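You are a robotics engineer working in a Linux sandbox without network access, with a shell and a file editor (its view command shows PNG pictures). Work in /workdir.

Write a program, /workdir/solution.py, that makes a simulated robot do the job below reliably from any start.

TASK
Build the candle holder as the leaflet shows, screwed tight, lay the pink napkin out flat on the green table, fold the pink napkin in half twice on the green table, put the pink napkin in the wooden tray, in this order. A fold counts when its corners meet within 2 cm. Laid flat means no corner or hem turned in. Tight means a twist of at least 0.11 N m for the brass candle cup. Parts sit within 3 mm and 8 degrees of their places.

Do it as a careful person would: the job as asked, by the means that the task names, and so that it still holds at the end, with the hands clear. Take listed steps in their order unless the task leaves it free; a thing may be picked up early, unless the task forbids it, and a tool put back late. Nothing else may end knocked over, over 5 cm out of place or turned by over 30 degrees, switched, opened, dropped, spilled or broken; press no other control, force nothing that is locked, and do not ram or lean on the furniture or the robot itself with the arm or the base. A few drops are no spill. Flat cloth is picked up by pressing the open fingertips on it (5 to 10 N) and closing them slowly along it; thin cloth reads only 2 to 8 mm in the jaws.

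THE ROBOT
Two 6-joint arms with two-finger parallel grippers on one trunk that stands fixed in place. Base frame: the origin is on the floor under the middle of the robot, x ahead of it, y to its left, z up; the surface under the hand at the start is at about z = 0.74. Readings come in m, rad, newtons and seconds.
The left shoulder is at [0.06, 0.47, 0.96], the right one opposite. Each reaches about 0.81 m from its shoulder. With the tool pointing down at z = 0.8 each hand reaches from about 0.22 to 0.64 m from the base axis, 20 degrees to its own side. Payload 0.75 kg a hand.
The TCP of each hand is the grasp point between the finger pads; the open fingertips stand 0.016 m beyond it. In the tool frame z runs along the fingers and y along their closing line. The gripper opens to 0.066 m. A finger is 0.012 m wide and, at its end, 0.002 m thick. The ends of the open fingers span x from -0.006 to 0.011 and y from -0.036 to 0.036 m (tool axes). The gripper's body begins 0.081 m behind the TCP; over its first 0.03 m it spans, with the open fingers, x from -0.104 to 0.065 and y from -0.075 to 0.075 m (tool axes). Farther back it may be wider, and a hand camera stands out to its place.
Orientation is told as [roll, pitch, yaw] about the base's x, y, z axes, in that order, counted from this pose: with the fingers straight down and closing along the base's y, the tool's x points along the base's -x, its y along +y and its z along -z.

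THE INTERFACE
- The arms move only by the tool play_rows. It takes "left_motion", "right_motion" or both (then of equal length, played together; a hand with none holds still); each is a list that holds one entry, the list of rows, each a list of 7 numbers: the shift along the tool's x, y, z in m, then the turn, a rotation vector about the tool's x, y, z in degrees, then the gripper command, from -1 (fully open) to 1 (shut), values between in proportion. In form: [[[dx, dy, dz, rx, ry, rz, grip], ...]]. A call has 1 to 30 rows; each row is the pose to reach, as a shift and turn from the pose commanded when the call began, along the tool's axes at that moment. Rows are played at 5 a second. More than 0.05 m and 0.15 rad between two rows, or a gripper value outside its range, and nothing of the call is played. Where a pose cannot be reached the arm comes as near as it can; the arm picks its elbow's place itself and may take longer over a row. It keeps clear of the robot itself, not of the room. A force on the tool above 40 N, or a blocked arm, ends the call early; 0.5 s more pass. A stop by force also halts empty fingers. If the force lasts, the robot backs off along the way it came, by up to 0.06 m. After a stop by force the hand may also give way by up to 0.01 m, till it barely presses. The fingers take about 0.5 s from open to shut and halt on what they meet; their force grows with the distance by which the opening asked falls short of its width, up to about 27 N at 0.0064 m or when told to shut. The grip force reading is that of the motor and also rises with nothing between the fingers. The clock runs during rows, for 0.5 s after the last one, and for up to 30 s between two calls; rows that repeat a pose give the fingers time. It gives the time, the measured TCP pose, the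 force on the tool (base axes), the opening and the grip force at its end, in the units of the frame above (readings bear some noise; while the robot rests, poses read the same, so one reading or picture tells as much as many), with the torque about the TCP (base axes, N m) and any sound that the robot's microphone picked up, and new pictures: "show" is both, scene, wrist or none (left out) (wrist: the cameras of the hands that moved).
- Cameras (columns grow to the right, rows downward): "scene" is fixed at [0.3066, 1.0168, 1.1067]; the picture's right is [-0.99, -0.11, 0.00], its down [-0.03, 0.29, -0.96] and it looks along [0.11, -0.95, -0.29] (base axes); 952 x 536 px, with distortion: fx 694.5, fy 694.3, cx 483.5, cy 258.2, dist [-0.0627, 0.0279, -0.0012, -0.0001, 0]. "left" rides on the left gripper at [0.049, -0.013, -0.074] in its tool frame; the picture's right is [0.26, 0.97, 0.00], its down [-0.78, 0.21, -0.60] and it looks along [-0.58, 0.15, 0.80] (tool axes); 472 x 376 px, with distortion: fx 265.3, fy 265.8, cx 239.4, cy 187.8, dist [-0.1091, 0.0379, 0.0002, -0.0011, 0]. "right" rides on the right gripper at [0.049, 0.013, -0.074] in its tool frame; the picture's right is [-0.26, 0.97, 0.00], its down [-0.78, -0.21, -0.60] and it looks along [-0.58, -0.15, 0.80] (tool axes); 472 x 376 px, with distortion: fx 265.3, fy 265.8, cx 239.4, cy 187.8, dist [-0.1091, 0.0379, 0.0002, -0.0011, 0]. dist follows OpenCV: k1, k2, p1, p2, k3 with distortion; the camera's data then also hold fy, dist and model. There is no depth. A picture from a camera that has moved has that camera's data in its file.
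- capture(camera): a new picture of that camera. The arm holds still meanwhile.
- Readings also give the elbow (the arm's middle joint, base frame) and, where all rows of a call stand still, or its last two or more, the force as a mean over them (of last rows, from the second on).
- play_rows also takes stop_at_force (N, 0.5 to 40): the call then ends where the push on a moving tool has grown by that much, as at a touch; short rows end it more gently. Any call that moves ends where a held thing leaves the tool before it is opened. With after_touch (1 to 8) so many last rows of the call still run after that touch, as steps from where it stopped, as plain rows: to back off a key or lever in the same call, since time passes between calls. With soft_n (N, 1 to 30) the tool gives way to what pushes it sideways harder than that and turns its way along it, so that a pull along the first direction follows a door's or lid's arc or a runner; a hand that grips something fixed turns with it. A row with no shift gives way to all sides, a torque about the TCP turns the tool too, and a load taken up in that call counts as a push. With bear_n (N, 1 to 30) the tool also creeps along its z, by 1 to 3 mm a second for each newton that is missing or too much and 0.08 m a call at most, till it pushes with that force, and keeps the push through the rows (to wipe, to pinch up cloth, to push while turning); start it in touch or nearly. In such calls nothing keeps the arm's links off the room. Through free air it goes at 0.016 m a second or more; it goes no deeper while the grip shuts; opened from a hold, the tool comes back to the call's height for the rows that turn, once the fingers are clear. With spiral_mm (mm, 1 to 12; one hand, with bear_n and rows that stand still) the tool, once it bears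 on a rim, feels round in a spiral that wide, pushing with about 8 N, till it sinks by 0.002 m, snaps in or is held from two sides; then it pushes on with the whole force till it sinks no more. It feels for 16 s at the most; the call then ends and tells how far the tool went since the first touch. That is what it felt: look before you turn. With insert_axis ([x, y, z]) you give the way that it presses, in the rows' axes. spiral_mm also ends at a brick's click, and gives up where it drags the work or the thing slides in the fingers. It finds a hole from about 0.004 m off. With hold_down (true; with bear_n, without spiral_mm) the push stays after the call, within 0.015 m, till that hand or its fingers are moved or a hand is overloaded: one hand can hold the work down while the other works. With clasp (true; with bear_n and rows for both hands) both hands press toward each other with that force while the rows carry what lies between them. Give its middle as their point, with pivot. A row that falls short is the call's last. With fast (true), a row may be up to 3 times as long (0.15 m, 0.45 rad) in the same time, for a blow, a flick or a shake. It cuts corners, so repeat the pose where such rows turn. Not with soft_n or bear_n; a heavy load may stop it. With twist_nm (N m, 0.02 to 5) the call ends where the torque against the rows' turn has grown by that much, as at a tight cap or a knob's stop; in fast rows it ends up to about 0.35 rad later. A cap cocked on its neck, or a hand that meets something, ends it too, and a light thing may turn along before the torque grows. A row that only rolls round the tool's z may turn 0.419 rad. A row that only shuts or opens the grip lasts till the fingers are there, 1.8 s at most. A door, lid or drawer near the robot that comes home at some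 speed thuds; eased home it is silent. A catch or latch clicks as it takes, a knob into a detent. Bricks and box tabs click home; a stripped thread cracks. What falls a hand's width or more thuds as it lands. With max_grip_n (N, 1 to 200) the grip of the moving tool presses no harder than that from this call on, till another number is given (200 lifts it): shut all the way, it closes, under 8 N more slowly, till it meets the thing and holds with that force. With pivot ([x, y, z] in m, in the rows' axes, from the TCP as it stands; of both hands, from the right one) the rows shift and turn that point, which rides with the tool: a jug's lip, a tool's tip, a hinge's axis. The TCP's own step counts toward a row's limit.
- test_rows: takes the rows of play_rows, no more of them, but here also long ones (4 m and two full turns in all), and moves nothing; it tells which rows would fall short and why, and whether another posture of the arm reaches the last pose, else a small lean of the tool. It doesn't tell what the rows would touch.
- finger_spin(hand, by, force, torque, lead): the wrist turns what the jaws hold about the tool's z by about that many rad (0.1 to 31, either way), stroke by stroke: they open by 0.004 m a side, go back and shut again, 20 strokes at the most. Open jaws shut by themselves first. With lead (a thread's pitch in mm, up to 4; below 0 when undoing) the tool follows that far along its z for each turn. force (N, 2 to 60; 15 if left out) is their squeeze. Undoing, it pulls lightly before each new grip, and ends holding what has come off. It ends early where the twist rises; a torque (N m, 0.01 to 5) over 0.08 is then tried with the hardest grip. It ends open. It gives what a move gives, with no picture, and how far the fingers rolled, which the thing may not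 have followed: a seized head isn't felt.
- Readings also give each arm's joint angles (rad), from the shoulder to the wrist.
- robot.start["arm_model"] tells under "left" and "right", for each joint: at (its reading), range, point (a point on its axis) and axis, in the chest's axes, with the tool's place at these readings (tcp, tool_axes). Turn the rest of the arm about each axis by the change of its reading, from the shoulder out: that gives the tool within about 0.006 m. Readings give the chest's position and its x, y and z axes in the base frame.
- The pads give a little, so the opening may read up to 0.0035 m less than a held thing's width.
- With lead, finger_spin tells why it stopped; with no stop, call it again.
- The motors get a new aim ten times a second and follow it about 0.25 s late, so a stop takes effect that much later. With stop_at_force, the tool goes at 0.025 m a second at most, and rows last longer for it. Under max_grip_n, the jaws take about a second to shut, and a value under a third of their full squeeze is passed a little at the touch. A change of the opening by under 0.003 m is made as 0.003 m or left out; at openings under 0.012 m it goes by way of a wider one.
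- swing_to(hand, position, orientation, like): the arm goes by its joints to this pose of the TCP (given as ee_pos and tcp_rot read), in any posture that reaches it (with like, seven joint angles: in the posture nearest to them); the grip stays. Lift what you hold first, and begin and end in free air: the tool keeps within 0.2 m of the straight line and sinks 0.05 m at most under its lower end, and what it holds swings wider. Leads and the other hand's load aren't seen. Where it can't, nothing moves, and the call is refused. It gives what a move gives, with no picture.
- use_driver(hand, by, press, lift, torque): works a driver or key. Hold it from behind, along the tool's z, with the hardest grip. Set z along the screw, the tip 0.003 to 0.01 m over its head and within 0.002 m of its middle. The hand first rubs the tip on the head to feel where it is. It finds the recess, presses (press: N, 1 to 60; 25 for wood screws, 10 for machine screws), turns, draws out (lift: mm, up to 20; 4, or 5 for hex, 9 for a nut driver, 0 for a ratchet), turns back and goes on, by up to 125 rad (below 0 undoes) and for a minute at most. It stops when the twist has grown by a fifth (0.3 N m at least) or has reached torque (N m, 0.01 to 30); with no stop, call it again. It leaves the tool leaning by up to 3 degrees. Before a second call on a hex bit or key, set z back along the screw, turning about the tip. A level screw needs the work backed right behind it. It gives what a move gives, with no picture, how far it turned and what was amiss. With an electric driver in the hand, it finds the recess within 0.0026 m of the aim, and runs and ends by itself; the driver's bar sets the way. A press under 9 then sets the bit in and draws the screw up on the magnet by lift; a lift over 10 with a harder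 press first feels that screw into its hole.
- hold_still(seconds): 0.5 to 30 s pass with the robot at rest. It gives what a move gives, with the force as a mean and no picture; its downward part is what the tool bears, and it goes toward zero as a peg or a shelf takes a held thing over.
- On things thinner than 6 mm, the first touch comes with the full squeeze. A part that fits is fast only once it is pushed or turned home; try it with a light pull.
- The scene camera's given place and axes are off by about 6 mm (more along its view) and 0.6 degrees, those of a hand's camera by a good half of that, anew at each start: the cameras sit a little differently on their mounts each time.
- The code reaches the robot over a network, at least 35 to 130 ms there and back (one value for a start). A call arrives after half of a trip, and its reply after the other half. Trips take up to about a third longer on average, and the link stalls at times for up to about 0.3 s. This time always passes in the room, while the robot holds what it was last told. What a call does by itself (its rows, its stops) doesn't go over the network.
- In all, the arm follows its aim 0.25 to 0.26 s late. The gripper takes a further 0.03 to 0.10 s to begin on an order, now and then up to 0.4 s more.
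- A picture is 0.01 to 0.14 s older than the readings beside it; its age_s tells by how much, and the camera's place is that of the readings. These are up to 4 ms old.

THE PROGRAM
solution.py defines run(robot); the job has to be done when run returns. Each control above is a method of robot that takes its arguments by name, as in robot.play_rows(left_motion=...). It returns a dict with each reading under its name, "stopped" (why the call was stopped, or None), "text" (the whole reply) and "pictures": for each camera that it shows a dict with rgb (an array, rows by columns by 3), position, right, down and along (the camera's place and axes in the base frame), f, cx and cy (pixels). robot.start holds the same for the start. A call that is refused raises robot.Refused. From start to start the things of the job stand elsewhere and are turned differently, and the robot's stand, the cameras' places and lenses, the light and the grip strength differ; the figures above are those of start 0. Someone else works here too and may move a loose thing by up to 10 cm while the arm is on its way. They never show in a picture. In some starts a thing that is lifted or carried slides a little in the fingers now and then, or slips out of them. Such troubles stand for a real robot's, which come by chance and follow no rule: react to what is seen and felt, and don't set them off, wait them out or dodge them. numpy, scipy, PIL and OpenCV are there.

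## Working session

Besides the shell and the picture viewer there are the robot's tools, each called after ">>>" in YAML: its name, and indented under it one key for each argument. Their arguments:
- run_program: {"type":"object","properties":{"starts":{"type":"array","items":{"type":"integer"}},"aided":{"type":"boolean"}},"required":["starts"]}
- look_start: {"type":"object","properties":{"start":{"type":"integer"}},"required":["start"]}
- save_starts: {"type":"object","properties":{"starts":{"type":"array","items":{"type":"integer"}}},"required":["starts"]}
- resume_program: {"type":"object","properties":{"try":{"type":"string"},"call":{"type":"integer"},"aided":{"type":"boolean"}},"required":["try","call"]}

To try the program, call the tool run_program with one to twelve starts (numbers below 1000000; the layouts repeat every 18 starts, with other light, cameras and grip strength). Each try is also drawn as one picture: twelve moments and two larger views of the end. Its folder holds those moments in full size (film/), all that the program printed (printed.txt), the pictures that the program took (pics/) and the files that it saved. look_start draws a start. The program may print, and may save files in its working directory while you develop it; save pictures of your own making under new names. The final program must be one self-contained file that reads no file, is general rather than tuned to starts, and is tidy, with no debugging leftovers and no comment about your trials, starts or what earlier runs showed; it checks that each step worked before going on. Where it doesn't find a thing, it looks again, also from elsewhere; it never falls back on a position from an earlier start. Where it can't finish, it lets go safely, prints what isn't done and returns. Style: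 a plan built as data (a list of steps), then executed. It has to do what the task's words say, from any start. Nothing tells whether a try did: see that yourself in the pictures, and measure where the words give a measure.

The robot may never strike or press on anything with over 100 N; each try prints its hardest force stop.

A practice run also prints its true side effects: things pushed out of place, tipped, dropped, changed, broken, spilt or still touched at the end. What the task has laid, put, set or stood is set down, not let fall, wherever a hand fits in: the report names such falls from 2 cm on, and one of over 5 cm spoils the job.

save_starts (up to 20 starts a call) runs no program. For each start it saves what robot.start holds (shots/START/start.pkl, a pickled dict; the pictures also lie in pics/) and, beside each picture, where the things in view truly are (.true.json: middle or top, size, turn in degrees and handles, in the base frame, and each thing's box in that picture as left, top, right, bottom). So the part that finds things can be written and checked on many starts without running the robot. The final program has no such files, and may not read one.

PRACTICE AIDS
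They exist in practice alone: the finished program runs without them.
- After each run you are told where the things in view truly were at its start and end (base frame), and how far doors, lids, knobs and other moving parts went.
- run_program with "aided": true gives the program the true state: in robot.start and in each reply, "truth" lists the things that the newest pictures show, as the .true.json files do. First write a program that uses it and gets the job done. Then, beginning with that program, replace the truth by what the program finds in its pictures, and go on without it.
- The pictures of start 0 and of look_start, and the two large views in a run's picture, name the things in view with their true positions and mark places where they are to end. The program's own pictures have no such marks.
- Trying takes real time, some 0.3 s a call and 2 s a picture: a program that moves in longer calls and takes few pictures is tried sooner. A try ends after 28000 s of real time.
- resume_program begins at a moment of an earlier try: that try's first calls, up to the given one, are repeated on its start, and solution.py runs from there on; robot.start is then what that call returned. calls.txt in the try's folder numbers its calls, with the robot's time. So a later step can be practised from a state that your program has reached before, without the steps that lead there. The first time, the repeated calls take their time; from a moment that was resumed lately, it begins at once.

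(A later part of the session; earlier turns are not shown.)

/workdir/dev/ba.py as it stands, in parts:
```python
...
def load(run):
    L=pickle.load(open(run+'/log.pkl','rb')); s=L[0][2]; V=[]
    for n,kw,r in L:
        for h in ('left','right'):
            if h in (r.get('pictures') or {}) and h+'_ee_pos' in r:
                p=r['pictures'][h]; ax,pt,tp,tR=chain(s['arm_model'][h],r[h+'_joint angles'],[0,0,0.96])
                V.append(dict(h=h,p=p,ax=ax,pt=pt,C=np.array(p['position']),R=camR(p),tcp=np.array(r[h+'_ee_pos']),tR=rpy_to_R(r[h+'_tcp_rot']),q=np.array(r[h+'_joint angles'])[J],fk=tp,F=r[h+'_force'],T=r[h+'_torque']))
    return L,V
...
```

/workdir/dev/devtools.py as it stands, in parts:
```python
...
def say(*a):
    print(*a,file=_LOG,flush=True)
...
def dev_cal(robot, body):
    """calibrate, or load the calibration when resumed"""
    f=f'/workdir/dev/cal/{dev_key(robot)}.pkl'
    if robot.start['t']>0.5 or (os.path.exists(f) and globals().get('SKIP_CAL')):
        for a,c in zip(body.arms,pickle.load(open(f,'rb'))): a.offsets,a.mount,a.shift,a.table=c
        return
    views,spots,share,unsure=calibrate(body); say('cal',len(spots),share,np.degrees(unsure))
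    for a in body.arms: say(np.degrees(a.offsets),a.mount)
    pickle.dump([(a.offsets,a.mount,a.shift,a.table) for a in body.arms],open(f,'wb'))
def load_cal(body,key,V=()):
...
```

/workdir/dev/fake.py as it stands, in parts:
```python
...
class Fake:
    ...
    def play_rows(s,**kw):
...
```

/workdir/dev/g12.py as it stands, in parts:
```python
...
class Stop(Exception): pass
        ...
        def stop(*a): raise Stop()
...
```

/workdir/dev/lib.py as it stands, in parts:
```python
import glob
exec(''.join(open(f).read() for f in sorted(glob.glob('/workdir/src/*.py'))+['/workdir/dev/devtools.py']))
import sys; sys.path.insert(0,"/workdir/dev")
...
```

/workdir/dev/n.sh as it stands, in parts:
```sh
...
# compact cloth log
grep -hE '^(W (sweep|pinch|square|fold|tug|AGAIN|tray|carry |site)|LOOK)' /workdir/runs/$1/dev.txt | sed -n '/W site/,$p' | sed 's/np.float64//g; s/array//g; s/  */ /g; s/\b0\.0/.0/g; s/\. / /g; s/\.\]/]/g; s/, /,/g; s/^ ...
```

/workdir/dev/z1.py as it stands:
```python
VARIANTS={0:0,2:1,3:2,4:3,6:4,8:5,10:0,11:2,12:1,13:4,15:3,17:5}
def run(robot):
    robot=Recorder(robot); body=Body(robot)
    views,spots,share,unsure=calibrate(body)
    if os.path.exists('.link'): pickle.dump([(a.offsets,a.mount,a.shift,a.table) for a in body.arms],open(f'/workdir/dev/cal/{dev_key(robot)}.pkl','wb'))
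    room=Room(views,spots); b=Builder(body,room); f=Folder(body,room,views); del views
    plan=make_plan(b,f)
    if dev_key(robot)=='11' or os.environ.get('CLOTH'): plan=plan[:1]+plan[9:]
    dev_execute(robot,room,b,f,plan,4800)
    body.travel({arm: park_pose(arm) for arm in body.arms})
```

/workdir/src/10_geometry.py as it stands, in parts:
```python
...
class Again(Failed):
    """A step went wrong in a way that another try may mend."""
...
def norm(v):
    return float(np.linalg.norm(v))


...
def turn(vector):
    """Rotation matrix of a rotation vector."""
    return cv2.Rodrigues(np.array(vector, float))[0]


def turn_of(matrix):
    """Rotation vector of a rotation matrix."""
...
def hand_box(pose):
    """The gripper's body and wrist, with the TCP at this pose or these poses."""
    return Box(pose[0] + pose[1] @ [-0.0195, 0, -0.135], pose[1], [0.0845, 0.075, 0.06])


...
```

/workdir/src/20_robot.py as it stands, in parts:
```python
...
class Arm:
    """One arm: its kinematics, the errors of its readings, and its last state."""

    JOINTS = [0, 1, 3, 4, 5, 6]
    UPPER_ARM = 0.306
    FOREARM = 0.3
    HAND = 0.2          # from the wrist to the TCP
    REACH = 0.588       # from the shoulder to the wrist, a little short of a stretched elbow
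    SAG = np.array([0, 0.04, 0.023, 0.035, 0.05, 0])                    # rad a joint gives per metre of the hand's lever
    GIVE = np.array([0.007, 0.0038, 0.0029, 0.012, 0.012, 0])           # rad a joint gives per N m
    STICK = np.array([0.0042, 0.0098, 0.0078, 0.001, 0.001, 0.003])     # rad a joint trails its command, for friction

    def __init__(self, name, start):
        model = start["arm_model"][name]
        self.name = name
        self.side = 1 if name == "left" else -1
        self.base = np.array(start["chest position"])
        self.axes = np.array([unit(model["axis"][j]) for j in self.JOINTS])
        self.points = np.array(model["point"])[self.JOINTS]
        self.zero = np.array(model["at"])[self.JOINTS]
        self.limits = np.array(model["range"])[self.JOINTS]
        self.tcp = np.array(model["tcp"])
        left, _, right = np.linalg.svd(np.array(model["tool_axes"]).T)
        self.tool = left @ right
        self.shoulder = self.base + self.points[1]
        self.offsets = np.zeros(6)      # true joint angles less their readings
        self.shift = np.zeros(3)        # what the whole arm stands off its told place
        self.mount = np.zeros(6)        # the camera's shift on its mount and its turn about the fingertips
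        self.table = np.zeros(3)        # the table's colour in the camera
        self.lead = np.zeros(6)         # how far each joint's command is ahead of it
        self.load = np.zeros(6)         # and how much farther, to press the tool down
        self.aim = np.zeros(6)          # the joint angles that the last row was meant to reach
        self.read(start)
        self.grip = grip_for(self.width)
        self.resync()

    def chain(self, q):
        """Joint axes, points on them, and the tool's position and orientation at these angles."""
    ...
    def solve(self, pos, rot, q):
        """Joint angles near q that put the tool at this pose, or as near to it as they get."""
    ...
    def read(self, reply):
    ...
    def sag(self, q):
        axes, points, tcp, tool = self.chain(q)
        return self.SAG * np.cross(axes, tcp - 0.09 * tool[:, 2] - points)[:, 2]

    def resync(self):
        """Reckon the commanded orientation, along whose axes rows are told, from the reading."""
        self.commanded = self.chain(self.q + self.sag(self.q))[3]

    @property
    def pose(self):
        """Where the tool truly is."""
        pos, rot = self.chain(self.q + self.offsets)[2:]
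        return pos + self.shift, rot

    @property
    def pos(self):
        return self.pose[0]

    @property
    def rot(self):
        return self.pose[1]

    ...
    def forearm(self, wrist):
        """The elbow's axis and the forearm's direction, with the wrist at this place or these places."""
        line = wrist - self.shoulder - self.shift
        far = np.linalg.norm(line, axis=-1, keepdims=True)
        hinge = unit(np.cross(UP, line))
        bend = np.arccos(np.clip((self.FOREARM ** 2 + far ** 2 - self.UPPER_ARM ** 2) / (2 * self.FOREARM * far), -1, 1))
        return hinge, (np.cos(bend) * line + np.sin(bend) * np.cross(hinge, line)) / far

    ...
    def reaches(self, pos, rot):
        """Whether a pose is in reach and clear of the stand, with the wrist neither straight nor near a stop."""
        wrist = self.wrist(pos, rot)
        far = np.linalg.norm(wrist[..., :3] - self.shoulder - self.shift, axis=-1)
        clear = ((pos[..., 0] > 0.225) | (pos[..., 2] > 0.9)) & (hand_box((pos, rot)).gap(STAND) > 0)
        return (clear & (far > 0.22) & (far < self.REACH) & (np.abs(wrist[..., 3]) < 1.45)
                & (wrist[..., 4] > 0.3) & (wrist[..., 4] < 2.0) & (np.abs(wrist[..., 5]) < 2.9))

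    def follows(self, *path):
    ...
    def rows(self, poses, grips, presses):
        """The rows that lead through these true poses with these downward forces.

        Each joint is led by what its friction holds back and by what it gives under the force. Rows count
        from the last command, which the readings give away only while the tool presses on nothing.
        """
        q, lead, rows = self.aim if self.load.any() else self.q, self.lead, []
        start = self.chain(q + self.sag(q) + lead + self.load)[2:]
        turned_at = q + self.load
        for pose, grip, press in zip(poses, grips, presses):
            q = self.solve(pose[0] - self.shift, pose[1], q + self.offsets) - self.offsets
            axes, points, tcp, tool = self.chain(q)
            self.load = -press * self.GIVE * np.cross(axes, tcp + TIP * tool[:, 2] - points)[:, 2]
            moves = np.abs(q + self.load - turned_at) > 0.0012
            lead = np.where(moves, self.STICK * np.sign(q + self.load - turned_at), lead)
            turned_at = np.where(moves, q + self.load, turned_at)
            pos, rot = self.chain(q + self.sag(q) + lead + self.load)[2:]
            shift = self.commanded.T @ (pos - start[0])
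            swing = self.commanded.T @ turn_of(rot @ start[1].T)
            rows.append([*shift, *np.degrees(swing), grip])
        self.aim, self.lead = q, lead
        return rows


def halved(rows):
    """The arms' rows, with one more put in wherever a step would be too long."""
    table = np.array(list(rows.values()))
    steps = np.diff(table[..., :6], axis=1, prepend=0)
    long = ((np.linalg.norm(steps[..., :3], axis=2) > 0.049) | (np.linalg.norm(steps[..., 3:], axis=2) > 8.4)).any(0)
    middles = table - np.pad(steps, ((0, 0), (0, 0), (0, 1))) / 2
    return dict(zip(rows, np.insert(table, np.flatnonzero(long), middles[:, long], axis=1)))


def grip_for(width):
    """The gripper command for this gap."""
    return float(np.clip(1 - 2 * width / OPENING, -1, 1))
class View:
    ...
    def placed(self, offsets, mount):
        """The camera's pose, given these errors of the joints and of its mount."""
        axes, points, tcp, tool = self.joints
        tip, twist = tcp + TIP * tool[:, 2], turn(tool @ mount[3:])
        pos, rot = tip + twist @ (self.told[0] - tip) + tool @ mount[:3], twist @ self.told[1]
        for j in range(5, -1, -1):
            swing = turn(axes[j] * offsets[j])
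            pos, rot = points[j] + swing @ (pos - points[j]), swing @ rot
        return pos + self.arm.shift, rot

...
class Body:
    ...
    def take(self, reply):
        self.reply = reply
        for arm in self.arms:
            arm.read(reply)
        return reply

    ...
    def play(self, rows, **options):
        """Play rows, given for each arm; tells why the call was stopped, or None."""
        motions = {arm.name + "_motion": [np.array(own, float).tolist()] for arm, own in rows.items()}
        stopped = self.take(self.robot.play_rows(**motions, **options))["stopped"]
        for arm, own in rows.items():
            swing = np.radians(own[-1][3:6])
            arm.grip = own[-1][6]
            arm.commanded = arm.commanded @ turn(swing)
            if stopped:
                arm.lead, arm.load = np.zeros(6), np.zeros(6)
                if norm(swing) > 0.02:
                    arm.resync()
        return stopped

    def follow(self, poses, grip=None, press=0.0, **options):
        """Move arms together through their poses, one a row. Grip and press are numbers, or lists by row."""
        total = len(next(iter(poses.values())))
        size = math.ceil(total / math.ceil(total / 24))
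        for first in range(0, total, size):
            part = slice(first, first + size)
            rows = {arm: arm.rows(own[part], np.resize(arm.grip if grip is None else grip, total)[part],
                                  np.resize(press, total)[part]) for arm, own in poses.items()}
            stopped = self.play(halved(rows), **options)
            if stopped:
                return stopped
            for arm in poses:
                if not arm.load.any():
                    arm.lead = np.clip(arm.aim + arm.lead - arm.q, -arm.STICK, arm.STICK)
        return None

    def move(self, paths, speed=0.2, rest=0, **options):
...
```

```bash
cd /workdir; for r in 0{15,16,17,18,19,20,21,22,23,24,25,26,27,28,29,30,31,33,34,35}; do echo "== $r $(ls -l --time-style=+%H:%M runs/${r}_start11/dev.txt 2>/dev/null | awk '{print $6}')"; grep -hE '^W' runs/${r}_start11/dev.txt 2>/dev/null | sed 's/np.float64//g; s/  */ /g' | cut -c1-170 | tail -7; done | sed -n 1,140p | grep -vE 'W (len|plan)' | tail -90; grep -n -A16 'def fold3' dev/cl.py | cut -c1-240; cut -c1-240 dev/x10.py dev/x11.py
```

```text
W close 0.026 0.0247 top [-18. 25.] low [-20. 25.] [4.4 0.9 2.9]
W close 0.016 0.0217 top [-23. 27.] low [-21. 27.] [4.5 1.2 3.2]
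W close 0.0 0.0103 top [-24. 30.] low [-21. 29.] [4.5 0.2 3.4]
W relief 0.0103 top [-23. 29.] low [-20. 29.]
W lift 0.0103 top [-23. 29.] low [-19. 29.]
== 024 07:57
W close 0.046 0.0452 top [-8. 15.] low [-12. 15.] [3.8 2.1 2.7]
W close 0.036 0.0357 top [-14. 22.] low [-18. 21.] [3.6 2.9 2.8]
W close 0.026 0.0255 top [-20. 29.] low [-20. 29.] [3.5 2.4 2.8]
W close 0.016 0.0141 top [-26. 31.] low [-20. 30.] [3.5 2.1 2.9]
W close 0.0 0.0087 top [-27. 31.] low [-20. 30.] [3.7 1.7 3.3]
W relief 0.003 top [-28. 36.] low [-18. 34.]
W lift 0.003 top [-37. 36.] low [-24. 35.]
== 025 08:30
W before [[0.517, 0.092, 0.747], [0.442, -0.208, 0.742], [0.437, -0.213, 0.741], [0.519, 0.104, 0.741]]
W closed [[0.51, 0.069, 0.745], [0.448, -0.18, 0.742], [0.443, -0.189, 0.741], [0.512, 0.084, 0.741]]
W relief [[0.51, 0.067, 0.745], [0.447, -0.179, 0.742], [0.441, -0.188, 0.741], [0.511, 0.085, 0.741]]
W up [[0.513, 0.058, 0.745], [0.442, -0.182, 0.742], [0.437, -0.192, 0.741], [0.514, 0.08, 0.741]] [0.0023, 0.0027]
W 0.0023 0.0027 [[0.513, 0.069, 0.78], [0.513, 0.034, 0.776], [0.508, 0.041, 0.752], [0.505, 0.07, 0.753]]
W [[0.485, 0.009, 0.743], [0.495, -0.014, 0.741], [0.498, 0.011, 0.741], [0.488, 0.023, 0.741]]
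W [[0.48, -0.029, 0.746], [0.487, -0.044, 0.741], [0.488, -0.019, 0.741], [0.477, -0.007, 0.741]]
== 026 08:34
W closed [[0.51, 0.08, 0.744], [0.453, -0.184, 0.742], [0.451, -0.19, 0.741], [0.513, 0.087, 0.741]]
W risen [[0.51, 0.078, 0.744], [0.44, -0.187, 0.742], [0.438, -0.192, 0.741], [0.514, 0.086, 0.741]] [(0.0049), (0.0031)]
W shut [[0.506, 0.065, 0.744], [0.44, -0.18, 0.742], [0.43, -0.191, 0.741], [0.509, 0.082, 0.741]]
W up [[0.506, 0.06, 0.745], [0.439, -0.181, 0.742], [0.43, -0.192, 0.741], [0.509, 0.08, 0.741]] [0.0027, 0.0034]
W 0.0027 0.0034 [[0.523, 0.074, 0.801], [0.518, 0.05, 0.794], [0.523, 0.052, 0.773], [0.516, 0.071, 0.771]]
W [[0.484, -0.011, 0.742], [0.494, -0.035, 0.741], [0.495, 0.006, 0.741], [0.484, 0.014, 0.741]]
W [[0.479, -0.031, 0.747], [0.492, -0.046, 0.741], [0.489, -0.014, 0.741], [0.477, -0.005, 0.741]]
== 027 08:39
W closed [[0.506, 0.08, 0.743], [0.447, -0.185, 0.743], [0.445, -0.191, 0.741], [0.509, 0.088, 0.741]]
W risen [[0.509, 0.075, 0.743], [0.444, -0.187, 0.743], [0.442, -0.193, 0.741], [0.511, 0.084, 0.741]] [(0.0045), (0.0037)]
W shut [[0.509, 0.064, 0.745], [0.451, -0.179, 0.742], [0.442, -0.193, 0.741], [0.512, 0.079, 0.741]]
W up [[0.507, 0.061, 0.746], [0.449, -0.176, 0.742], [0.441, -0.191, 0.741], [0.509, 0.079, 0.741]] [0.0023, 0.0034]
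W 0.0023 0.0034 [[0.528, 0.078, 0.805], [0.527, 0.05, 0.8], [0.521, 0.054, 0.777], [0.52, 0.074, 0.776]]
W [[0.487, -0.012, 0.742], [0.489, -0.022, 0.741], [0.49, 0.008, 0.741], [0.486, 0.014, 0.741]]
W [[0.473, -0.041, 0.747], [0.478, -0.048, 0.741], [0.474, -0.021, 0.741], [0.469, -0.016, 0.741]]
== 028 08:43
W closed [[0.508, 0.077, 0.744], [0.449, -0.183, 0.743], [0.445, -0.19, 0.741], [0.51, 0.089, 0.741]]
W risen [[0.509, 0.075, 0.744], [0.45, -0.184, 0.743], [0.446, -0.191, 0.741], [0.51, 0.089, 0.741]] [(0.009), (0.0104)]
W shut [[0.504, 0.067, 0.745], [0.452, -0.18, 0.743], [0.446, -0.19, 0.741], [0.501, 0.088, 0.741]]
W up [[0.506, 0.059, 0.744], [0.452, -0.174, 0.743], [0.445, -0.186, 0.741], [0.504, 0.08, 0.741]] [0.0027, 0.003]
W 0.0027 0.003 [[0.523, 0.077, 0.797], [0.524, 0.05, 0.796], [0.515, 0.057, 0.77], [0.515, 0.071, 0.769]]
W [[0.484, 0.005, 0.744], [0.486, -0.014, 0.741], [0.486, 0.017, 0.741], [0.483, 0.029, 0.741]]
W [[0.469, -0.03, 0.748], [0.477, -0.043, 0.741], [0.47, -0.015, 0.741], [0.466, -0.007, 0.741]]
== 029 08:49
W closed [[0.505, 0.083, 0.744], [0.454, -0.18, 0.742], [0.451, -0.186, 0.741], [0.508, 0.093, 0.741]]
W risen [[0.501, 0.082, 0.745], [0.467, -0.174, 0.743], [0.458, -0.186, 0.741], [0.502, 0.095, 0.741]] [(0.0258), (0.0273)]
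W shut [[0.491, 0.081, 0.747], [0.477, -0.164, 0.741], [0.459, -0.186, 0.741], [0.495, 0.098, 0.741]]
W up [[0.486, 0.079, 0.746], [0.477, -0.16, 0.741], [0.46, -0.184, 0.741], [0.49, 0.096, 0.741]] [0.0027, 0.0027]
W 0.0027 0.0027 [[0.5, 0.071, 0.776], [0.528, 0.043, 0.803], [0.352, 0.011, 0.741], [0.408, 0.091, 0.741]]
W [[0.473, 0.018, 0.741], [0.489, -0.016, 0.741], [0.336, -0.004, 0.741], [0.408, 0.091, 0.741]] [0.0027, 0.0027]
W [[0.443, -0.007, 0.744], [0.474, -0.034, 0.741], [0.319, -0.04, 0.741], [0.318, 0.062, 0.741]] [0.0027, 0.003]
== 030 08:52
W closed [[0.507, 0.076, 0.745], [0.449, -0.184, 0.743], [0.447, -0.19, 0.741], [0.511, 0.084, 0.741]]
W risen [[0.508, 0.074, 0.745], [0.442, -0.186, 0.742], [0.441, -0.191, 0.741], [0.513, 0.082, 0.741]] [(0.0016), (0.0039)]
W shut [[0.503, 0.073, 0.745], [0.444, -0.185, 0.743], [0.441, -0.192, 0.741], [0.508, 0.081, 0.741]]
W up [[0.496, 0.074, 0.746], [0.448, -0.179, 0.743], [0.441, -0.191, 0.741], [0.501, 0.084, 0.741]] [0.0027, 0.0118]
W 0.0027 0.0118 [[0.497, 0.074, 0.771], [0.514, 0.044, 0.782], [0.401, 0.018, 0.741], [0.381, 0.106, 0.741]]
W [[0.478, 0.025, 0.741], [0.492, -0.001, 0.741], [0.408, 0.014, 0.741], [0.382, 0.108, 0.741]] [0.0027, 0.0118]
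W [[0.459, -0.016, 0.743], [0.477, -0.039, 0.741], [0.388, -0.001, 0.74], [0.333, 0.064, 0.741]] [0.0027, 0.0118]
== 031 08:58
W [0.0981 0.0875 0.1128 0.1192] [0.4596 0.4699 0.4565 0.4495]
W [0.0981 0.0875 0.1128 0.1192] [0.4596 0.4699 0.4565 0.4495] [0.748 0.741 0.741 0.741] [((0.13315048686683664), (0.7394), (15.0)), ((-0.07647379208292243), (0.7431), (1.
W [0.0981 0.0875 0.1128 0.1192] [0.4596 0.4699 0.4565 0.4495] [0.748 0.741 0.741 0.741] [((0.12319906958132108), (0.7403), (10.2)), ((-0.07560252359300287), (0.7428), (10
W [0.0981 0.0875 0.1128 0.1192] [0.4596 0.4699 0.4565 0.4495] [0.748 0.741 0.741 0.741] [((0.11766919844442969), (0.7403), (15.7)), ((-0.07574030768666405), (0.7436), (5.
W [0.0974 0.0885 0.1128 0.1174] [0.4608 0.4696 0.4565 0.4469] [0.748 0.741 0.741 0.741]
== 033 09:34
W start q5 -0.044 Tz 0.07 F [ 1.1 -0.6 2.6] pos [0.4377 0.4376 0.8212] w 0.0255 [0.443 0.436 0.054] [0.443 0.436] [-174.0, -170.0, 148.0] 1
W pressed q5 -0.053 Tz -0.01 F [0.32 0.21 4.41] pos [0.4322 0.4378 0.8118] w 0.0262 [0.443 0.435 0.053] [0.443 0.435] [-174.0, -170.0, 148.0] 0
W turn0 q5 -1.411 Tz 0.08 F [-1.8 -0.2 2.3] pos [0.4315 0.4381 0.8109] w 0.0255 [0.439 0.427 0.053] [0.439 0.427] [177.0, 153.0, 102.0] 0
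W regrip q5 -0.243 Tz 0.19 F [ 1. -1.35 11.49] pos [0.4313 0.4377 0.8105] w 0.0255 [0.438 0.435 0.053] [0.438 0.435] [176.0, -128.0, 100.0] 0
W turn1 q5 -2.835 Tz 0.15 F [-1.1 -1.7 8.1] pos [0.4327 0.4378 0.8096] w 0.0255 [0.437 0.436 0.052] [0.437 0.436] [176.0, -129.0, -48.0] 0
W turn1 q5 -3.055 Tz 0.25 F [ 1.5 -1.5 9.1] pos [0.4326 0.4376 0.8095] w 0.0255 [0.437 0.436 0.052] [0.437 0.436] [175.0, -129.0, -61.0] 0
== 034 09:39
W turn2 q5 74 Tz 0.2 Fz 11.7 [0.4356 0.4339 0.8155] 0.0262 [0.441 0.434 0.051] [-175.0, -171.0, -161.0]
W turn2 q5 149 Tz 0.2 Fz 14.3 [0.4339 0.4349 0.8151] 0.0262 [0.441 0.434 0.051] [-175.0, -171.0, 125.0]
W regrip q5 -149 Tz 0.16 Fz 15.3 [0.4337 0.4351 0.8146] 0.0255 [0.44 0.432 0.051] [-175.0, -171.0, 125.0]
W turn3 q5 -75 Tz 0.15 Fz 14.8 [0.4347 0.4351 0.8145] 0.0255 [0.44 0.432 0.051] [-175.0, -171.0, 50.0]
W turn3 q5 0 Tz 0.18 Fz 13.3 [0.4354 0.4345 0.814 ] 0.0255 [0.44 0.433 0.05 ] [-175.0, -171.0, -24.0]
W turn3 q5 74 Tz 0.15 Fz 14.7 [0.4345 0.4338 0.8138] 0.0255 [0.44 0.433 0.05 ] [-175.0, -171.0, -99.0]
W turn3 q5 149 Tz 0.27 Fz 12.6 [0.4336 0.4341 0.8136] 0.0255 [0.44 0.433 0.05 ] [-175.0, -171.0, -173.0]
== 035 09:44
W step q5 7.1 cmd 7.4 Tz 0.26 Fz 6.9 0.0262 [0.437 0.433 0.05 ] [-176.0, 131.0]
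W step q5 12.4 cmd 13.2 Tz 0.44 Fz 8.4 0.0262 [0.437 0.433 0.05 ] [-179.0, 125.0]
W step q5 18.1 cmd 18.9 Tz 0.42 Fz 8.7 0.0262 [0.437 0.433 0.05 ] [177.0, 120.0]
W step q5 23.8 cmd 24.6 Tz 0.42 Fz 8.0 0.0262 [0.437 0.434 0.05 ] [172.0, 115.0]
W step q5 29.5 cmd 30.3 Tz 0.42 Fz 9.2 0.0262 [0.437 0.434 0.05 ] [167.0, 109.0]
W step q5 34.8 cmd 36.1 Tz 0.42 Fz 9.3 0.0262 [0.437 0.434 0.05 ] [163.0, 104.0]
W step q5 40.5 cmd 41.8 Tz 0.42 Fz 8.8 0.0262 [0.437 0.434 0.05 ] [158.0, 98.0]
152:def fold3(body,c,a0,sep,e,a1,tl,slack,gap=0.066,force=10,run=0.13,tail=0.08):
153-    A=lambda *a:abreast(body,*a); nn=toward(a1); hang=0.16-gap/2+0.002
154-    st=[A(c,a0,sep,0.001),A(c,a0,sep,hang+0.04,0,0.9),A(e+nn*(run+tail),a1,sep,hang+0.03,0,0.9),A(e+nn*(run+tail-0.01),a1,sep,hang+0.012,0,0.9),A(e+nn*tail,a1,sep,hang-0.035,tl/2,0.9),A(e,a1,sep,0.012,tl,slack)]
155-    ps=planned(st)
156-    approach(body,ps[0],0.08)
157-    pinch3(body,ps[0],gap,force)
158-    body.move(legs(ps[1:-3]),speed=0.12,grip=1,rest=3); say("W",body.left.width,body.right.width,corners(body))
159-    body.move(legs(ps[-3:-1]),speed=0.12); say('W',corners(body),[a.width for a in body.arms])
160-    body.move(legs(ps[-1:]),speed=0.12); say('W',corners(body),[a.width for a in body.arms])
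161-    body.still(body.arms,[0.4,0],max_grip_n=200); body.move({a:[(a.pos+np.r_[-nn*0.015,0.07],a.rot)] for a in body.arms},speed=0.1)
162-    body.travel({a:(a.pos+[0,0.08*a.side,0.04],a.rot) for a in body.arms})
163-def pinch3(body,ps,gap=0.066,force=10,step=0.005,watch=True):
164-    ps=dict(ps)
165-    body.move({a:[raised(p,0.02)] for a,p in ps.items()},grip=grip_for(gap))
166-    body.move({a:[raised(p,0.007)] for a,p in ps.items()},speed=0.04)
167-    body.follow({a:[raised(p,0.003),p,p,p] for a,p in ps.items()},press=[0,0,force/2,force])
168-    for k in range(4):
--
208:def fold3(body,c,a0,sep,e,a1,tl,slack,gap=0.066,force=10,run=0.13,tail=0.08,hang=0.145,**kw):
209-    A=lambda *a:abreast(body,*a); nn=toward(a1)
210-    st=[A(c,a0,sep,0.001),A(c,a0,sep,hang+0.03,0,0.9),A((c+e+nn*(run+tail))/2,(a0+a1)/2,sep,hang+0.03,0,0.9),A(e+nn*(run+tail),a1,sep,hang+0.025,0,0.9),A(e+nn*(run+tail-0.01),a1,sep,hang+0.01,0,0.9),A(e+nn*tail,a1,sep,hang-0.04,tl/2,0.9
211-    ps=planned(st); say('W tilt',[round(math.asin(-p[1][:2,2]@nn),2) for p in ps[-1].values()])
212-    approach(body,ps[0],0.08)
213-    pinch3(body,ps[0],gap,force,**kw)
214-    body.move(legs(ps[1:-3]),speed=0.12,grip=1,rest=3); say("W",body.left.width,body.right.width,corners(body))
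215-    body.move(legs(ps[-3:-1]),speed=0.12); say('W',corners(body),[a.width for a in body.arms])
216-    body.move(legs(ps[-1:]),speed=0.12); say('W',corners(body),[a.width for a in body.arms])
217-    body.still(body.arms,[0.4,0],max_grip_n=200); body.move({a:[(a.pos+np.r_[-nn*0.015,0.07],a.rot)] for a in body.arms},speed=0.1)
218-    body.travel({a:(a.pos+[0,0.08*a.side,0.04],a.rot) for a in body.arms})
219-def planned(st,obstacles=()):
220-    cost,ps=plan_hands(st,obstacles)
221-    if ps is None:
222-        arms=list(st[0])
223-        for flips in itertools.product((1,-1),repeat=len(arms)):
224-            picks=[cheapest_apart([s[a].choices(a,f,obstacles) for a,f in zip(arms,flips)]) for s in st]
def run(robot):
    robot,body,front,y0=setup(robot); L,R=body.arms; v=variant(); A=R
    s=unit([0.2708,0.9626]); out=-across(s); xy=np.array([0.479,-0.0545])-out*0.016
    P=lambda t:planned([{A:Station(at(xy,0.001),heading(s),math.radians(t))}])[0][A]
    body.travel({A:raised(P(0),0.04)},grip=-1); body.go(A,raised(P(0),0.006),speed=0.05)
    if v==0:
        for t in (-2,-1,-0.5,0,0.5,1,2):
            p=P(t); body.follow({A:[raised(p,0.006),raised(p,0.003),p,p,p]},press=[0,0,4,9,9])
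            say('W tilt',t,round(math.degrees(math.asin(A.rot[2,1]*np.sign(A.rot[:2,1]@s))),2),round((A.tip[2]-TABLE_Z)*1000,2),A.force,A.torque)
            body.follow({A:[p,raised(p,0.006)]})
    force=[9,14][v]; p=P(0); body.follow({A:[raised(p,0.003),p,p,p]},press=[0,force/2,force,force]); c0=np.array(corners(body))[:,:2]
    for w in (0.056,0.046,0.036,0.026,0.016,0.0):
        body.still([A],[grip_for(w+0.005),grip_for(w)]); c=np.array(corners(body))[:,:2]
        say('W close',w,A.width,'top',((c-c0)@s*1000)[[0,1]].round(),'low',((c-c0)@s*1000)[[3,2]].round(),((A.tip-at(xy))*1000).round(1))
    body.view(A); body.follow({A:[p,p,p,raised(p,0.002)]},grip=1,press=[force/2,force/4,0,0]); c=np.array(corners(body))[:,:2]
    say('W relief',A.width,'top',((c-c0)@s*1000)[[0,1]].round(),'low',((c-c0)@s*1000)[[3,2]].round())
    body.go(A,raised(p,0.015),speed=0.05,rest=1); c=np.array(corners(body))[:,:2]; body.view(A)
    say('W lift',A.width,'top',((c-c0)@s*1000)[[0,1]].round(),'low',((c-c0)@s*1000)[[3,2]].round())
def run(robot):
    robot,body,front,y0=setup(robot); L,R=body.arms; v=variant()
    u=unit([0.2708,0.9626]); a=-across(u); c=np.array(corners(body))[:,:2]; say('W',c@u,c@a)
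    if not os.path.exists('.link'): c=np.array([[0.469,-0.03],[0.476,-0.043],[0.47,-0.015],[0.465,-0.007]])
    far=(c@a).min()-0.03; end=(c@u).max(); apex=(c[:2]@u).mean()-0.16
    S=lambda e,p:{L:Station(at(far*a+(e+0.012)*u,0),heading(a)),R:Station(at(far*a+(p-0.012)*u,0),heading(a))}
    ps=planned([S(end+0.012,apex-0.012),S(end-0.012,apex+0.002),S(end-0.024,apex+0.002),S(end-0.036,apex+0.002)])
    approach(body,ps[0]); body.move({h:[raised(p,0.02)] for h,p in ps[0].items()},grip=grip_for(0.035)); body.move({h:[raised(p,0.006)] for h,p in ps[0].items()},speed=0.04)
    body.follow({h:[raised(p,0.002),p,p] for h,p in ps[0].items()},press=[0,0.5,1])
    for k in (1,2,3):
        body.move(legs(ps[k:k+1]),speed=0.03,press=1); c=np.array(corners(body)); say('W',c[:,:2]@u,c[:,:2]@a,c[:,2],[(h.tip[:2]@u,round(h.tip[2],4),h.force[2]) for h in body.arms])
    body.move({h:[(p[0]+np.r_[u*0.01*h.side,0.03],p[1]),raised(p,0.08)] for h,p in ps[3].items()},speed=0.08)
    look(body,np.array([0.4,-0.034]),'end'); c=np.array(corners(body)); say('W',c[:,:2]@u,c[:,:2]@a,c[:,2])
```

```bash
cd /workdir; for r in 0{18,19,20,21,22,23,24}; do echo "== $r"; grep -hE '^W' runs/${r}_start11/dev.txt 2>/dev/null | sed 's/np.float64//g; s/  */ /g' | cut -c1-200 | tail -9; done; ls runs/02[2-4]_start11/pics | head -20
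```

```text
== 018
W 0.045 2 2 0 0.0015 [[0.53, 0.065, 0.743], [0.449, -0.199, 0.743], [0.44, -0.211, 0.741], [0.524, 0.095, 0.741]]
W 0.045 16 16 0 0.0 [[0.534, 0.055, 0.746], [0.455, -0.197, 0.743], [0.441, -0.211, 0.741], [0.525, 0.094, 0.741]]
W 0.055 2 0 0.004 0.0 [[0.533, 0.056, 0.746], [0.46, -0.191, 0.743], [0.447, -0.207, 0.741], [0.525, 0.094, 0.741]]
== 019
W 0.066 2 2 0 0.0015 [[0.527, 0.083, 0.744], [0.467, -0.185, 0.742], [0.465, -0.191, 0.741], [0.521, 0.107, 0.741]]
W 0.055 7 7 0 0.0019 [[0.538, 0.058, 0.741], [0.472, -0.18, 0.743], [0.469, -0.188, 0.741], [0.519, 0.117, 0.741]]
W 0.066 7 0 0.003 0.0 [[0.532, 0.073, 0.745], [0.479, -0.16, 0.748], [0.48, -0.17, 0.741], [0.515, 0.125, 0.741]]
== 020
W 0.066 12 12 0.016 0.0027 [[0.509, 0.073, 0.742], [0.468, -0.179, 0.742], [0.466, -0.183, 0.741], [0.518, 0.097, 0.741]]
W 0.066 7 7 0.016 0.0027 [[0.536, 0.079, 0.741], [0.478, -0.138, 0.742], [0.482, -0.137, 0.741], [0.532, 0.106, 0.741]]
W 0.055 12 12 0.016 0.0015 [[0.549, 0.046, 0.741], [0.472, -0.178, 0.742], [0.475, -0.176, 0.741], [0.541, 0.08, 0.741]]
== 021
W 0.045 20 20 0.016 0.0019 [[0.512, 0.081, 0.753], [0.453, -0.194, 0.743], [0.446, -0.203, 0.741], [0.521, 0.105, 0.741]]
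W 0.066 20 20 0.016 0.0 [[0.525, 0.075, 0.747], [0.461, -0.179, 0.742], [0.453, -0.196, 0.741], [0.529, 0.094, 0.741]]
W 0.066 12 12 0.03 0.0027 [[0.526, 0.034, 0.746], [0.45, -0.2, 0.743], [0.445, -0.211, 0.741], [0.528, 0.042, 0.741]]
== 022
W 0.0072 0.003 [[0.506, 0.056, 0.765], [0.503, 0.022, 0.762], [0.494, 0.024, 0.741], [0.483, 0.032, 0.741]]
W [[0.489, -0.001, 0.745], [0.495, -0.011, 0.741], [0.493, 0.017, 0.741], [0.489, 0.021, 0.741]]
W [[0.48, -0.031, 0.747], [0.488, -0.043, 0.741], [0.486, -0.015, 0.741], [0.48, -0.01, 0.741]]
== 023
W tilt 2 2.03 4.03 [-4.4 -4.5 16.9] [-0.55 0. -0.11]
W close 0.056 0.0551 top [-1. 6.] low [-2. 9.] [4.4 0.1 2.9]
W close 0.046 0.0452 top [-6. 10.] low [-8. 12.] [ 4. -0.3 2.8]
W close 0.036 0.035 top [-14. 19.] low [-16. 20.] [4.5 0.8 3. ]
W close 0.026 0.0247 top [-18. 25.] low [-20. 25.] [4.4 0.9 2.9]
W close 0.016 0.0217 top [-23. 27.] low [-21. 27.] [4.5 1.2 3.2]
W close 0.0 0.0103 top [-24. 30.] low [-21. 29.] [4.5 0.2 3.4]
W relief 0.0103 top [-23. 29.] low [-20. 29.]
W lift 0.0103 top [-23. 29.] low [-19. 29.]
== 024
W close 0.056 0.0559 top [-3. 8.] low [-6. 8.] [4.2 2.2 2.9]
W close 0.046 0.0452 top [-8. 15.] low [-12. 15.] [3.8 2.1 2.7]
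W close 0.036 0.0357 top [-14. 22.] low [-18. 21.] [3.6 2.9 2.8]
W close 0.026 0.0255 top [-20. 29.] low [-20. 29.] [3.5 2.4 2.8]
W close 0.016 0.0141 top [-26. 31.] low [-20. 30.] [3.5 2.1 2.9]
W close 0.0 0.0087 top [-27. 31.] low [-20. 30.] [3.7 1.7 3.3]
W relief 0.003 top [-28. 36.] low [-18. 34.]
W lift 0.003 top [-37. 36.] low [-24. 35.]
runs/022_start11/pics:
219_right.json
219_right.png
220_scene.json
220_scene.png
228_scene.json
228_scene.png
230_scene.json
230_scene.png
232_scene.json
232_scene.png
237_left.json
237_left.png
238_right.json
238_right.png
239_scene.json
239_scene.png

runs/023_start11/pics:
219_right.json
```

```bash
cd /workdir; cp -r src v/src_038; python3 - <<'E'
import re
def sub(f,a,b,n=1):
    s=open(f).read(); assert s.count(a)>=1,(f,a); assert n!=1 or s.count(a)==1,(f,a,s.count(a)); open(f,'w').write(s.replace(a,b))
R='src/20_robot.py'
sub(R,'''    REACH = 0.588       # from the shoulder to the wrist, a little short of a stretched elbow
''','''    REACH = 0.588       # from the shoulder to the wrist, a little short of a stretched elbow
    LOWEST = 0.06       # the elbow stays this far over the shoulder, short of that joint's stop
''')
sub(R,'''        """Whether a pose is in reach and clear of the stand, with the wrist neither straight nor near a stop."""
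        wrist = self.wrist(pos, rot)
        far = np.linalg.norm(wrist[..., :3] - self.shoulder - self.shift, axis=-1)
        clear = ((pos[..., 0] > 0.225) | (pos[..., 2] > 0.9)) & (hand_box((pos, rot)).gap(STAND) > 0)
        return (clear & (far > 0.22) & (far < self.REACH) & (np.abs(wrist[..., 3]) < 1.45)
                & (wrist[..., 4] > 0.3) & (wrist[..., 4] < 2.0) & (np.abs(wrist[..., 5]) < 2.9))
''','''        """Whether a pose is in reach and clear of the stand, with the wrist not straight and no joint near a stop."""
        wrist = self.wrist(pos, rot)
        far = np.linalg.norm(wrist[..., :3] - self.shoulder, axis=-1)
        elbow = wrist[..., :3] - self.FOREARM * self.forearm(wrist[..., :3])[1] - self.shoulder
        clear = ((pos[..., 0] > 0.225) | (pos[..., 2] > 0.9)) & (hand_box((pos, rot)).gap(STAND) > 0)
        return (clear & (far > 0.22) & (far < self.REACH) & (elbow[..., 2] > self.LOWEST) & (np.abs(wrist[..., 3]) < 1.45)
                & (wrist[..., 4] > 0.3) & (wrist[..., 4] < 2.0) & (np.abs(wrist[..., 5]) < 2.9))
''')
sub(R,'''        start = self.chain(q + self.sag(q) + lead + self.load)[2:]
''','''        start = self.chain(q + self.sag(q) + lead + self.load)[2:]
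        if not self.load.any() and norm(turn_of(self.commanded @ start[1].T)) > 0.06:
            self.resync()
''')
sub(R,'''def halved(rows):
    """The arms' rows, with one more put in wherever a step would be too long."""
    table = np.array(list(rows.values()))
    steps = np.diff(table[..., :6], axis=1, prepend=0)
    long = ((np.linalg.norm(steps[..., :3], axis=2) > 0.049) | (np.linalg.norm(steps[..., 3:], axis=2) > 8.4)).any(0)
    middles = table - np.pad(steps, ((0, 0), (0, 0), (0, 1))) / 2
    return dict(zip(rows, np.insert(table, np.flatnonzero(long), middles[:, long], axis=1)))
''','''def halved(rows):
    """The arms' rows, with more put in wherever a step would be too long."""
    table = np.array(list(rows.values()))
    while True:
        steps = np.diff(table[..., :6], axis=1, prepend=0)
        long = ((np.linalg.norm(steps[..., :3], axis=2) > 0.049) | (np.linalg.norm(steps[..., 3:], axis=2) > 8.4)).any(0)
        if not long.any():
            return dict(zip(rows, table))
        middles = table - np.pad(steps, ((0, 0), (0, 0), (0, 1))) / 2
        table = np.insert(table, np.flatnonzero(long), middles[:, long], axis=1)
''')
sub(R,'''        stopped = self.take(self.robot.play_rows(**motions, **options))["stopped"]
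        for arm, own in rows.items():
            swing = np.radians(own[-1][3:6])
            arm.grip = own[-1][6]
            arm.commanded = arm.commanded @ turn(swing)
            if stopped:
                arm.lead, arm.load = np.zeros(6), np.zeros(6)
                if norm(swing) > 0.02:
                    arm.resync()
        return stopped
''','''        try:
            stopped = self.take(self.robot.play_rows(**motions, **options))["stopped"]
        except self.robot.Refused as refusal:
            for arm in rows:
                arm.slacken()
            raise Again(f"the robot refuses a move: {refusal}")
        for arm, own in rows.items():
            swing = np.radians(own[-1][3:6])
            arm.grip = own[-1][6]
            arm.commanded = arm.commanded @ turn(swing)
            if stopped:
                arm.slacken()
                if norm(swing) > 0.02:
                    arm.resync()
        return stopped
''')
sub(R,'''    @property
    def pose(self):
''','''    def slacken(self):
        """Take it that the command lies where the arm has come to rest."""
        self.lead, self.load = np.zeros(6), np.zeros(6)

    @property
    def pose(self):
''')
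sub(R,'''        size = math.ceil(total / math.ceil(total / 24))''','''        size = math.ceil(total / math.ceil(total / 20))''')
sub(R,'''            for arm in poses:
                if not arm.load.any():
                    arm.lead = np.clip(arm.aim + arm.lead - arm.q, -arm.STICK, arm.STICK)
        return None
''','''            for arm, own in poses.items():
                if not arm.load.any():
                    arm.lead = np.clip(arm.aim + arm.lead - arm.q, -arm.STICK, arm.STICK)
                goal = own[part][-1]
                if norm(goal[0] - arm.pos) > 0.03 or norm(turn_of(goal[1] @ arm.rot.T)) > 0.2:
                    arm.slacken()
                    stopped = "the arm falls short"
                    say("W SHORT", arm.name, goal[0], arm.pos)
            if stopped:
                return stopped
        return None
''')
# the arm's shift was always zero
sub(R,'''        self.shift = np.zeros(3)        # what the whole arm stands off its told place
''','')
sub(R,'''        pos, rot = self.chain(self.q + self.offsets)[2:]
        return pos + self.shift, rot
''','''        return self.chain(self.q + self.offsets)[2:]
''')
sub(R,'wrist - self.shoulder - self.shift','wrist - self.shoulder')
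sub(R,'self.solve(pose[0] - self.shift, pose[1], q + self.offsets)','self.solve(*pose, q + self.offsets)')
sub(R,'return pos + self.arm.shift, rot','return pos, rot')
sub('dev/devtools.py','a.offsets,a.mount,a.shift,a.table=c','a.offsets,a.mount,_,a.table=c',2)
sub('dev/devtools.py','(a.offsets,a.mount,a.shift,a.table)','(a.offsets,a.mount,0,a.table)')
sub('dev/z1.py','a.shift','0')
E
grep -n shift src/*.py | grep -E 'arm.shift|self.shift'; python3 - <<'E'
import pickle,glob
print([pickle.load(open(f,'rb'))[0][2] for f in glob.glob('/workdir/dev/cal/*.pkl')][:4])
E
grep -hE 'W (hand|near|grip) candle cup|W sight candle cup' runs/038_start{0,2,3,4,6,8,10,12,13,15,17}/dev.txt | sed 's/np.float64//g; s/  */ /g' | grep -vE 'w?grip candle cup 0.02(4[5-9]|5|6)' | cut -c1-130 | head -60
```

```text
[array([0., 0., 0.]), array([0., 0., 0.]), array([0., 0., 0.]), array([0., 0., 0.])]
W sight candle cup [0.4533 0.3094] 1.0 0.91 [0.0037 0.0046 0. ]
W near candle cup [0.4533 0.3102] 0.9 [0. 0.0008] [0.0037 0.0038 0. ]
W sight candle cup [0.4683 0.3387] 1.0 0.91 [0.0037 0.0053 0. ]
W near candle cup [0.4672 0.3387] 0.9 [-0.0011 0. ] [0.0048 0.0053 0. ]
W grip candle cup 0.0232 [ 6.84 -2.21 -1.86]
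W hand candle cup [-0.0073 -0.0006 -0. ] 0.89
W sight candle cup [0.5635 0.2593] 0.0 0.9 [ 0.0065 0.0037 -0.001 ]
W sight candle cup [0.5642 0.2575] 0.0 0.87 [ 0.0058 0.0055 -0.001 ]
W sight candle cup [0.5492 0.283 ] 0.0 0.95 [ 0.0048 0.007 -0.002 ]
W sight candle cup [0.549 0.2843] 0.0 0.95 [ 0.005 0.0057 -0.002 ]
W sight candle cup [0.5525 0.5155] 1.0 0.21 [-0.0035 0.0035 0. ]
W sight candle cup [0.5521 0.5148] 1.0 0.22 [-0.0031 0.0042 0. ]
W sight candle cup [0.5519 0.5152] 1.0 0.23 [-0.0029 0.0038 0. ]
W sight candle cup [0.5522 0.5152] 1.0 0.21 [-0.0032 0.0038 0. ]
W sight candle cup [0.5518 0.5152] 1.0 0.21 [-0.0028 0.0038 0. ]
W sight candle cup [0.5519 0.5152] 1.0 0.21 [-0.0029 0.0038 0. ]
W sight candle cup [0.5526 0.5152] 1.0 0.21 [-0.0036 0.0038 0. ]
W sight candle cup [0.552 0.5152] 1.0 0.24 [-0.003 0.0038 0. ]
W sight candle cup [0.5515 0.5151] 1.0 0.2 [-0.0025 0.0039 0. ]
W sight candle cup [0.5519 0.5152] 1.0 0.21 [-0.0029 0.0038 0. ]
W sight candle cup [0.5515 0.5148] 1.0 0.2 [-0.0025 0.0042 0. ]
W sight candle cup [0.5512 0.5145] 1.0 0.2 [-0.0022 0.0045 0. ]
W sight candle cup [0.5518 0.5148] 1.0 0.2 [-0.0028 0.0042 0. ]
W sight candle cup [0.5515 0.5148] 1.0 0.2 [-0.0025 0.0042 0. ]
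W sight candle cup [0.5518 0.5148] 1.0 0.2 [-0.0028 0.0042 0. ]
W sight candle cup [0.5515 0.5144] 1.0 0.2 [-0.0025 0.0046 0. ]
W sight candle cup [0.552 0.5152] 1.0 0.23 [-0.003 0.0038 0. ]
W sight candle cup [0.5527 0.5155] 1.0 0.21 [-0.0037 0.0035 0. ]
W sight candle cup [0.5518 0.5148] 1.0 0.2 [-0.0028 0.0042 0. ]
W sight candle cup [0.5522 0.5155] 1.0 0.21 [-0.0032 0.0035 0. ]
W sight candle cup [0.5515 0.5147] 1.0 0.2 [-0.0025 0.0043 0. ]
W sight candle cup [0.5515 0.5149] 1.0 0.21 [-0.0025 0.0041 0. ]
W sight candle cup [0.5519 0.5152] 1.0 0.21 [-0.0029 0.0038 0. ]
W sight candle cup [0.5525 0.5155] 1.0 0.2 [-0.0035 0.0035 0. ]
W sight candle cup [0.5515 0.5152] 1.0 0.21 [-0.0025 0.0038 0. ]
W sight candle cup [0.5525 0.5155] 1.0 0.2 [-0.0035 0.0035 0. ]
W sight candle cup [0.5525 0.5155] 1.0 0.21 [-0.0035 0.0035 0. ]
W sight candle cup [0.5522 0.5155] 1.0 0.2 [-0.0032 0.0035 0. ]
W sight candle cup [0.5519 0.5149] 1.0 0.2 [-0.0029 0.0041 0. ]
W sight candle cup [0.5524 0.5155] 1.0 0.23 [-0.0034 0.0035 0. ]
W sight candle cup [0.5525 0.5152] 1.0 0.23 [-0.0035 0.0038 0. ]
W sight candle cup [0.5519 0.5152] 1.0 0.2 [-0.0029 0.0038 0. ]
W sight candle cup [0.5524 0.5152] 1.0 0.23 [-0.0034 0.0038 0. ]
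W sight candle cup [0.5517 0.5152] 1.0 0.23 [-0.0027 0.0038 0. ]
W sight candle cup [0.5525 0.5155] 1.0 0.2 [-0.0035 0.0035 0. ]
W sight candle cup [0.5515 0.5151] 1.0 0.21 [-0.0025 0.0039 0. ]
W sight candle cup [0.552 0.5148] 1.0 0.22 [-0.003 0.0042 0. ]
W sight candle cup [0.552 0.5151] 1.0 0.21 [-0.003 0.0039 0. ]
W sight candle cup [0.5522 0.5152] 1.0 0.21 [-0.0032 0.0038 0. ]
W sight candle cup [0.5514 0.5148] 1.0 0.21 [-0.0024 0.0042 0. ]
W sight candle cup [0.5518 0.5148] 1.0 0.21 [-0.0028 0.0042 0. ]
W sight candle cup [0.5515 0.5148] 1.0 0.2 [-0.0025 0.0042 0. ]
W sight candle cup [0.552 0.5148] 1.0 0.21 [-0.003 0.0042 0. ]
W sight candle cup [0.5522 0.5152] 1.0 0.21 [-0.0032 0.0038 0. ]
W sight candle cup [0.5522 0.5155] 1.0 0.21 [-0.0032 0.0035 0. ]
W sight candle cup [0.5525 0.5155] 1.0 0.23 [-0.0035 0.0035 0. ]
W sight candle cup [0.5519 0.5149] 1.0 0.2 [-0.0029 0.0041 0. ]
W sight candle cup [0.5512 0.5148] 1.0 0.21 [-0.0022 0.0042 0. ]
W sight candle cup [0.5522 0.5155] 1.0 0.2 [-0.0032 0.0035 0. ]
W sight candle cup [0.5518 0.5151] 1.0 0.2 [-0.0028 0.0039 0. ]
```

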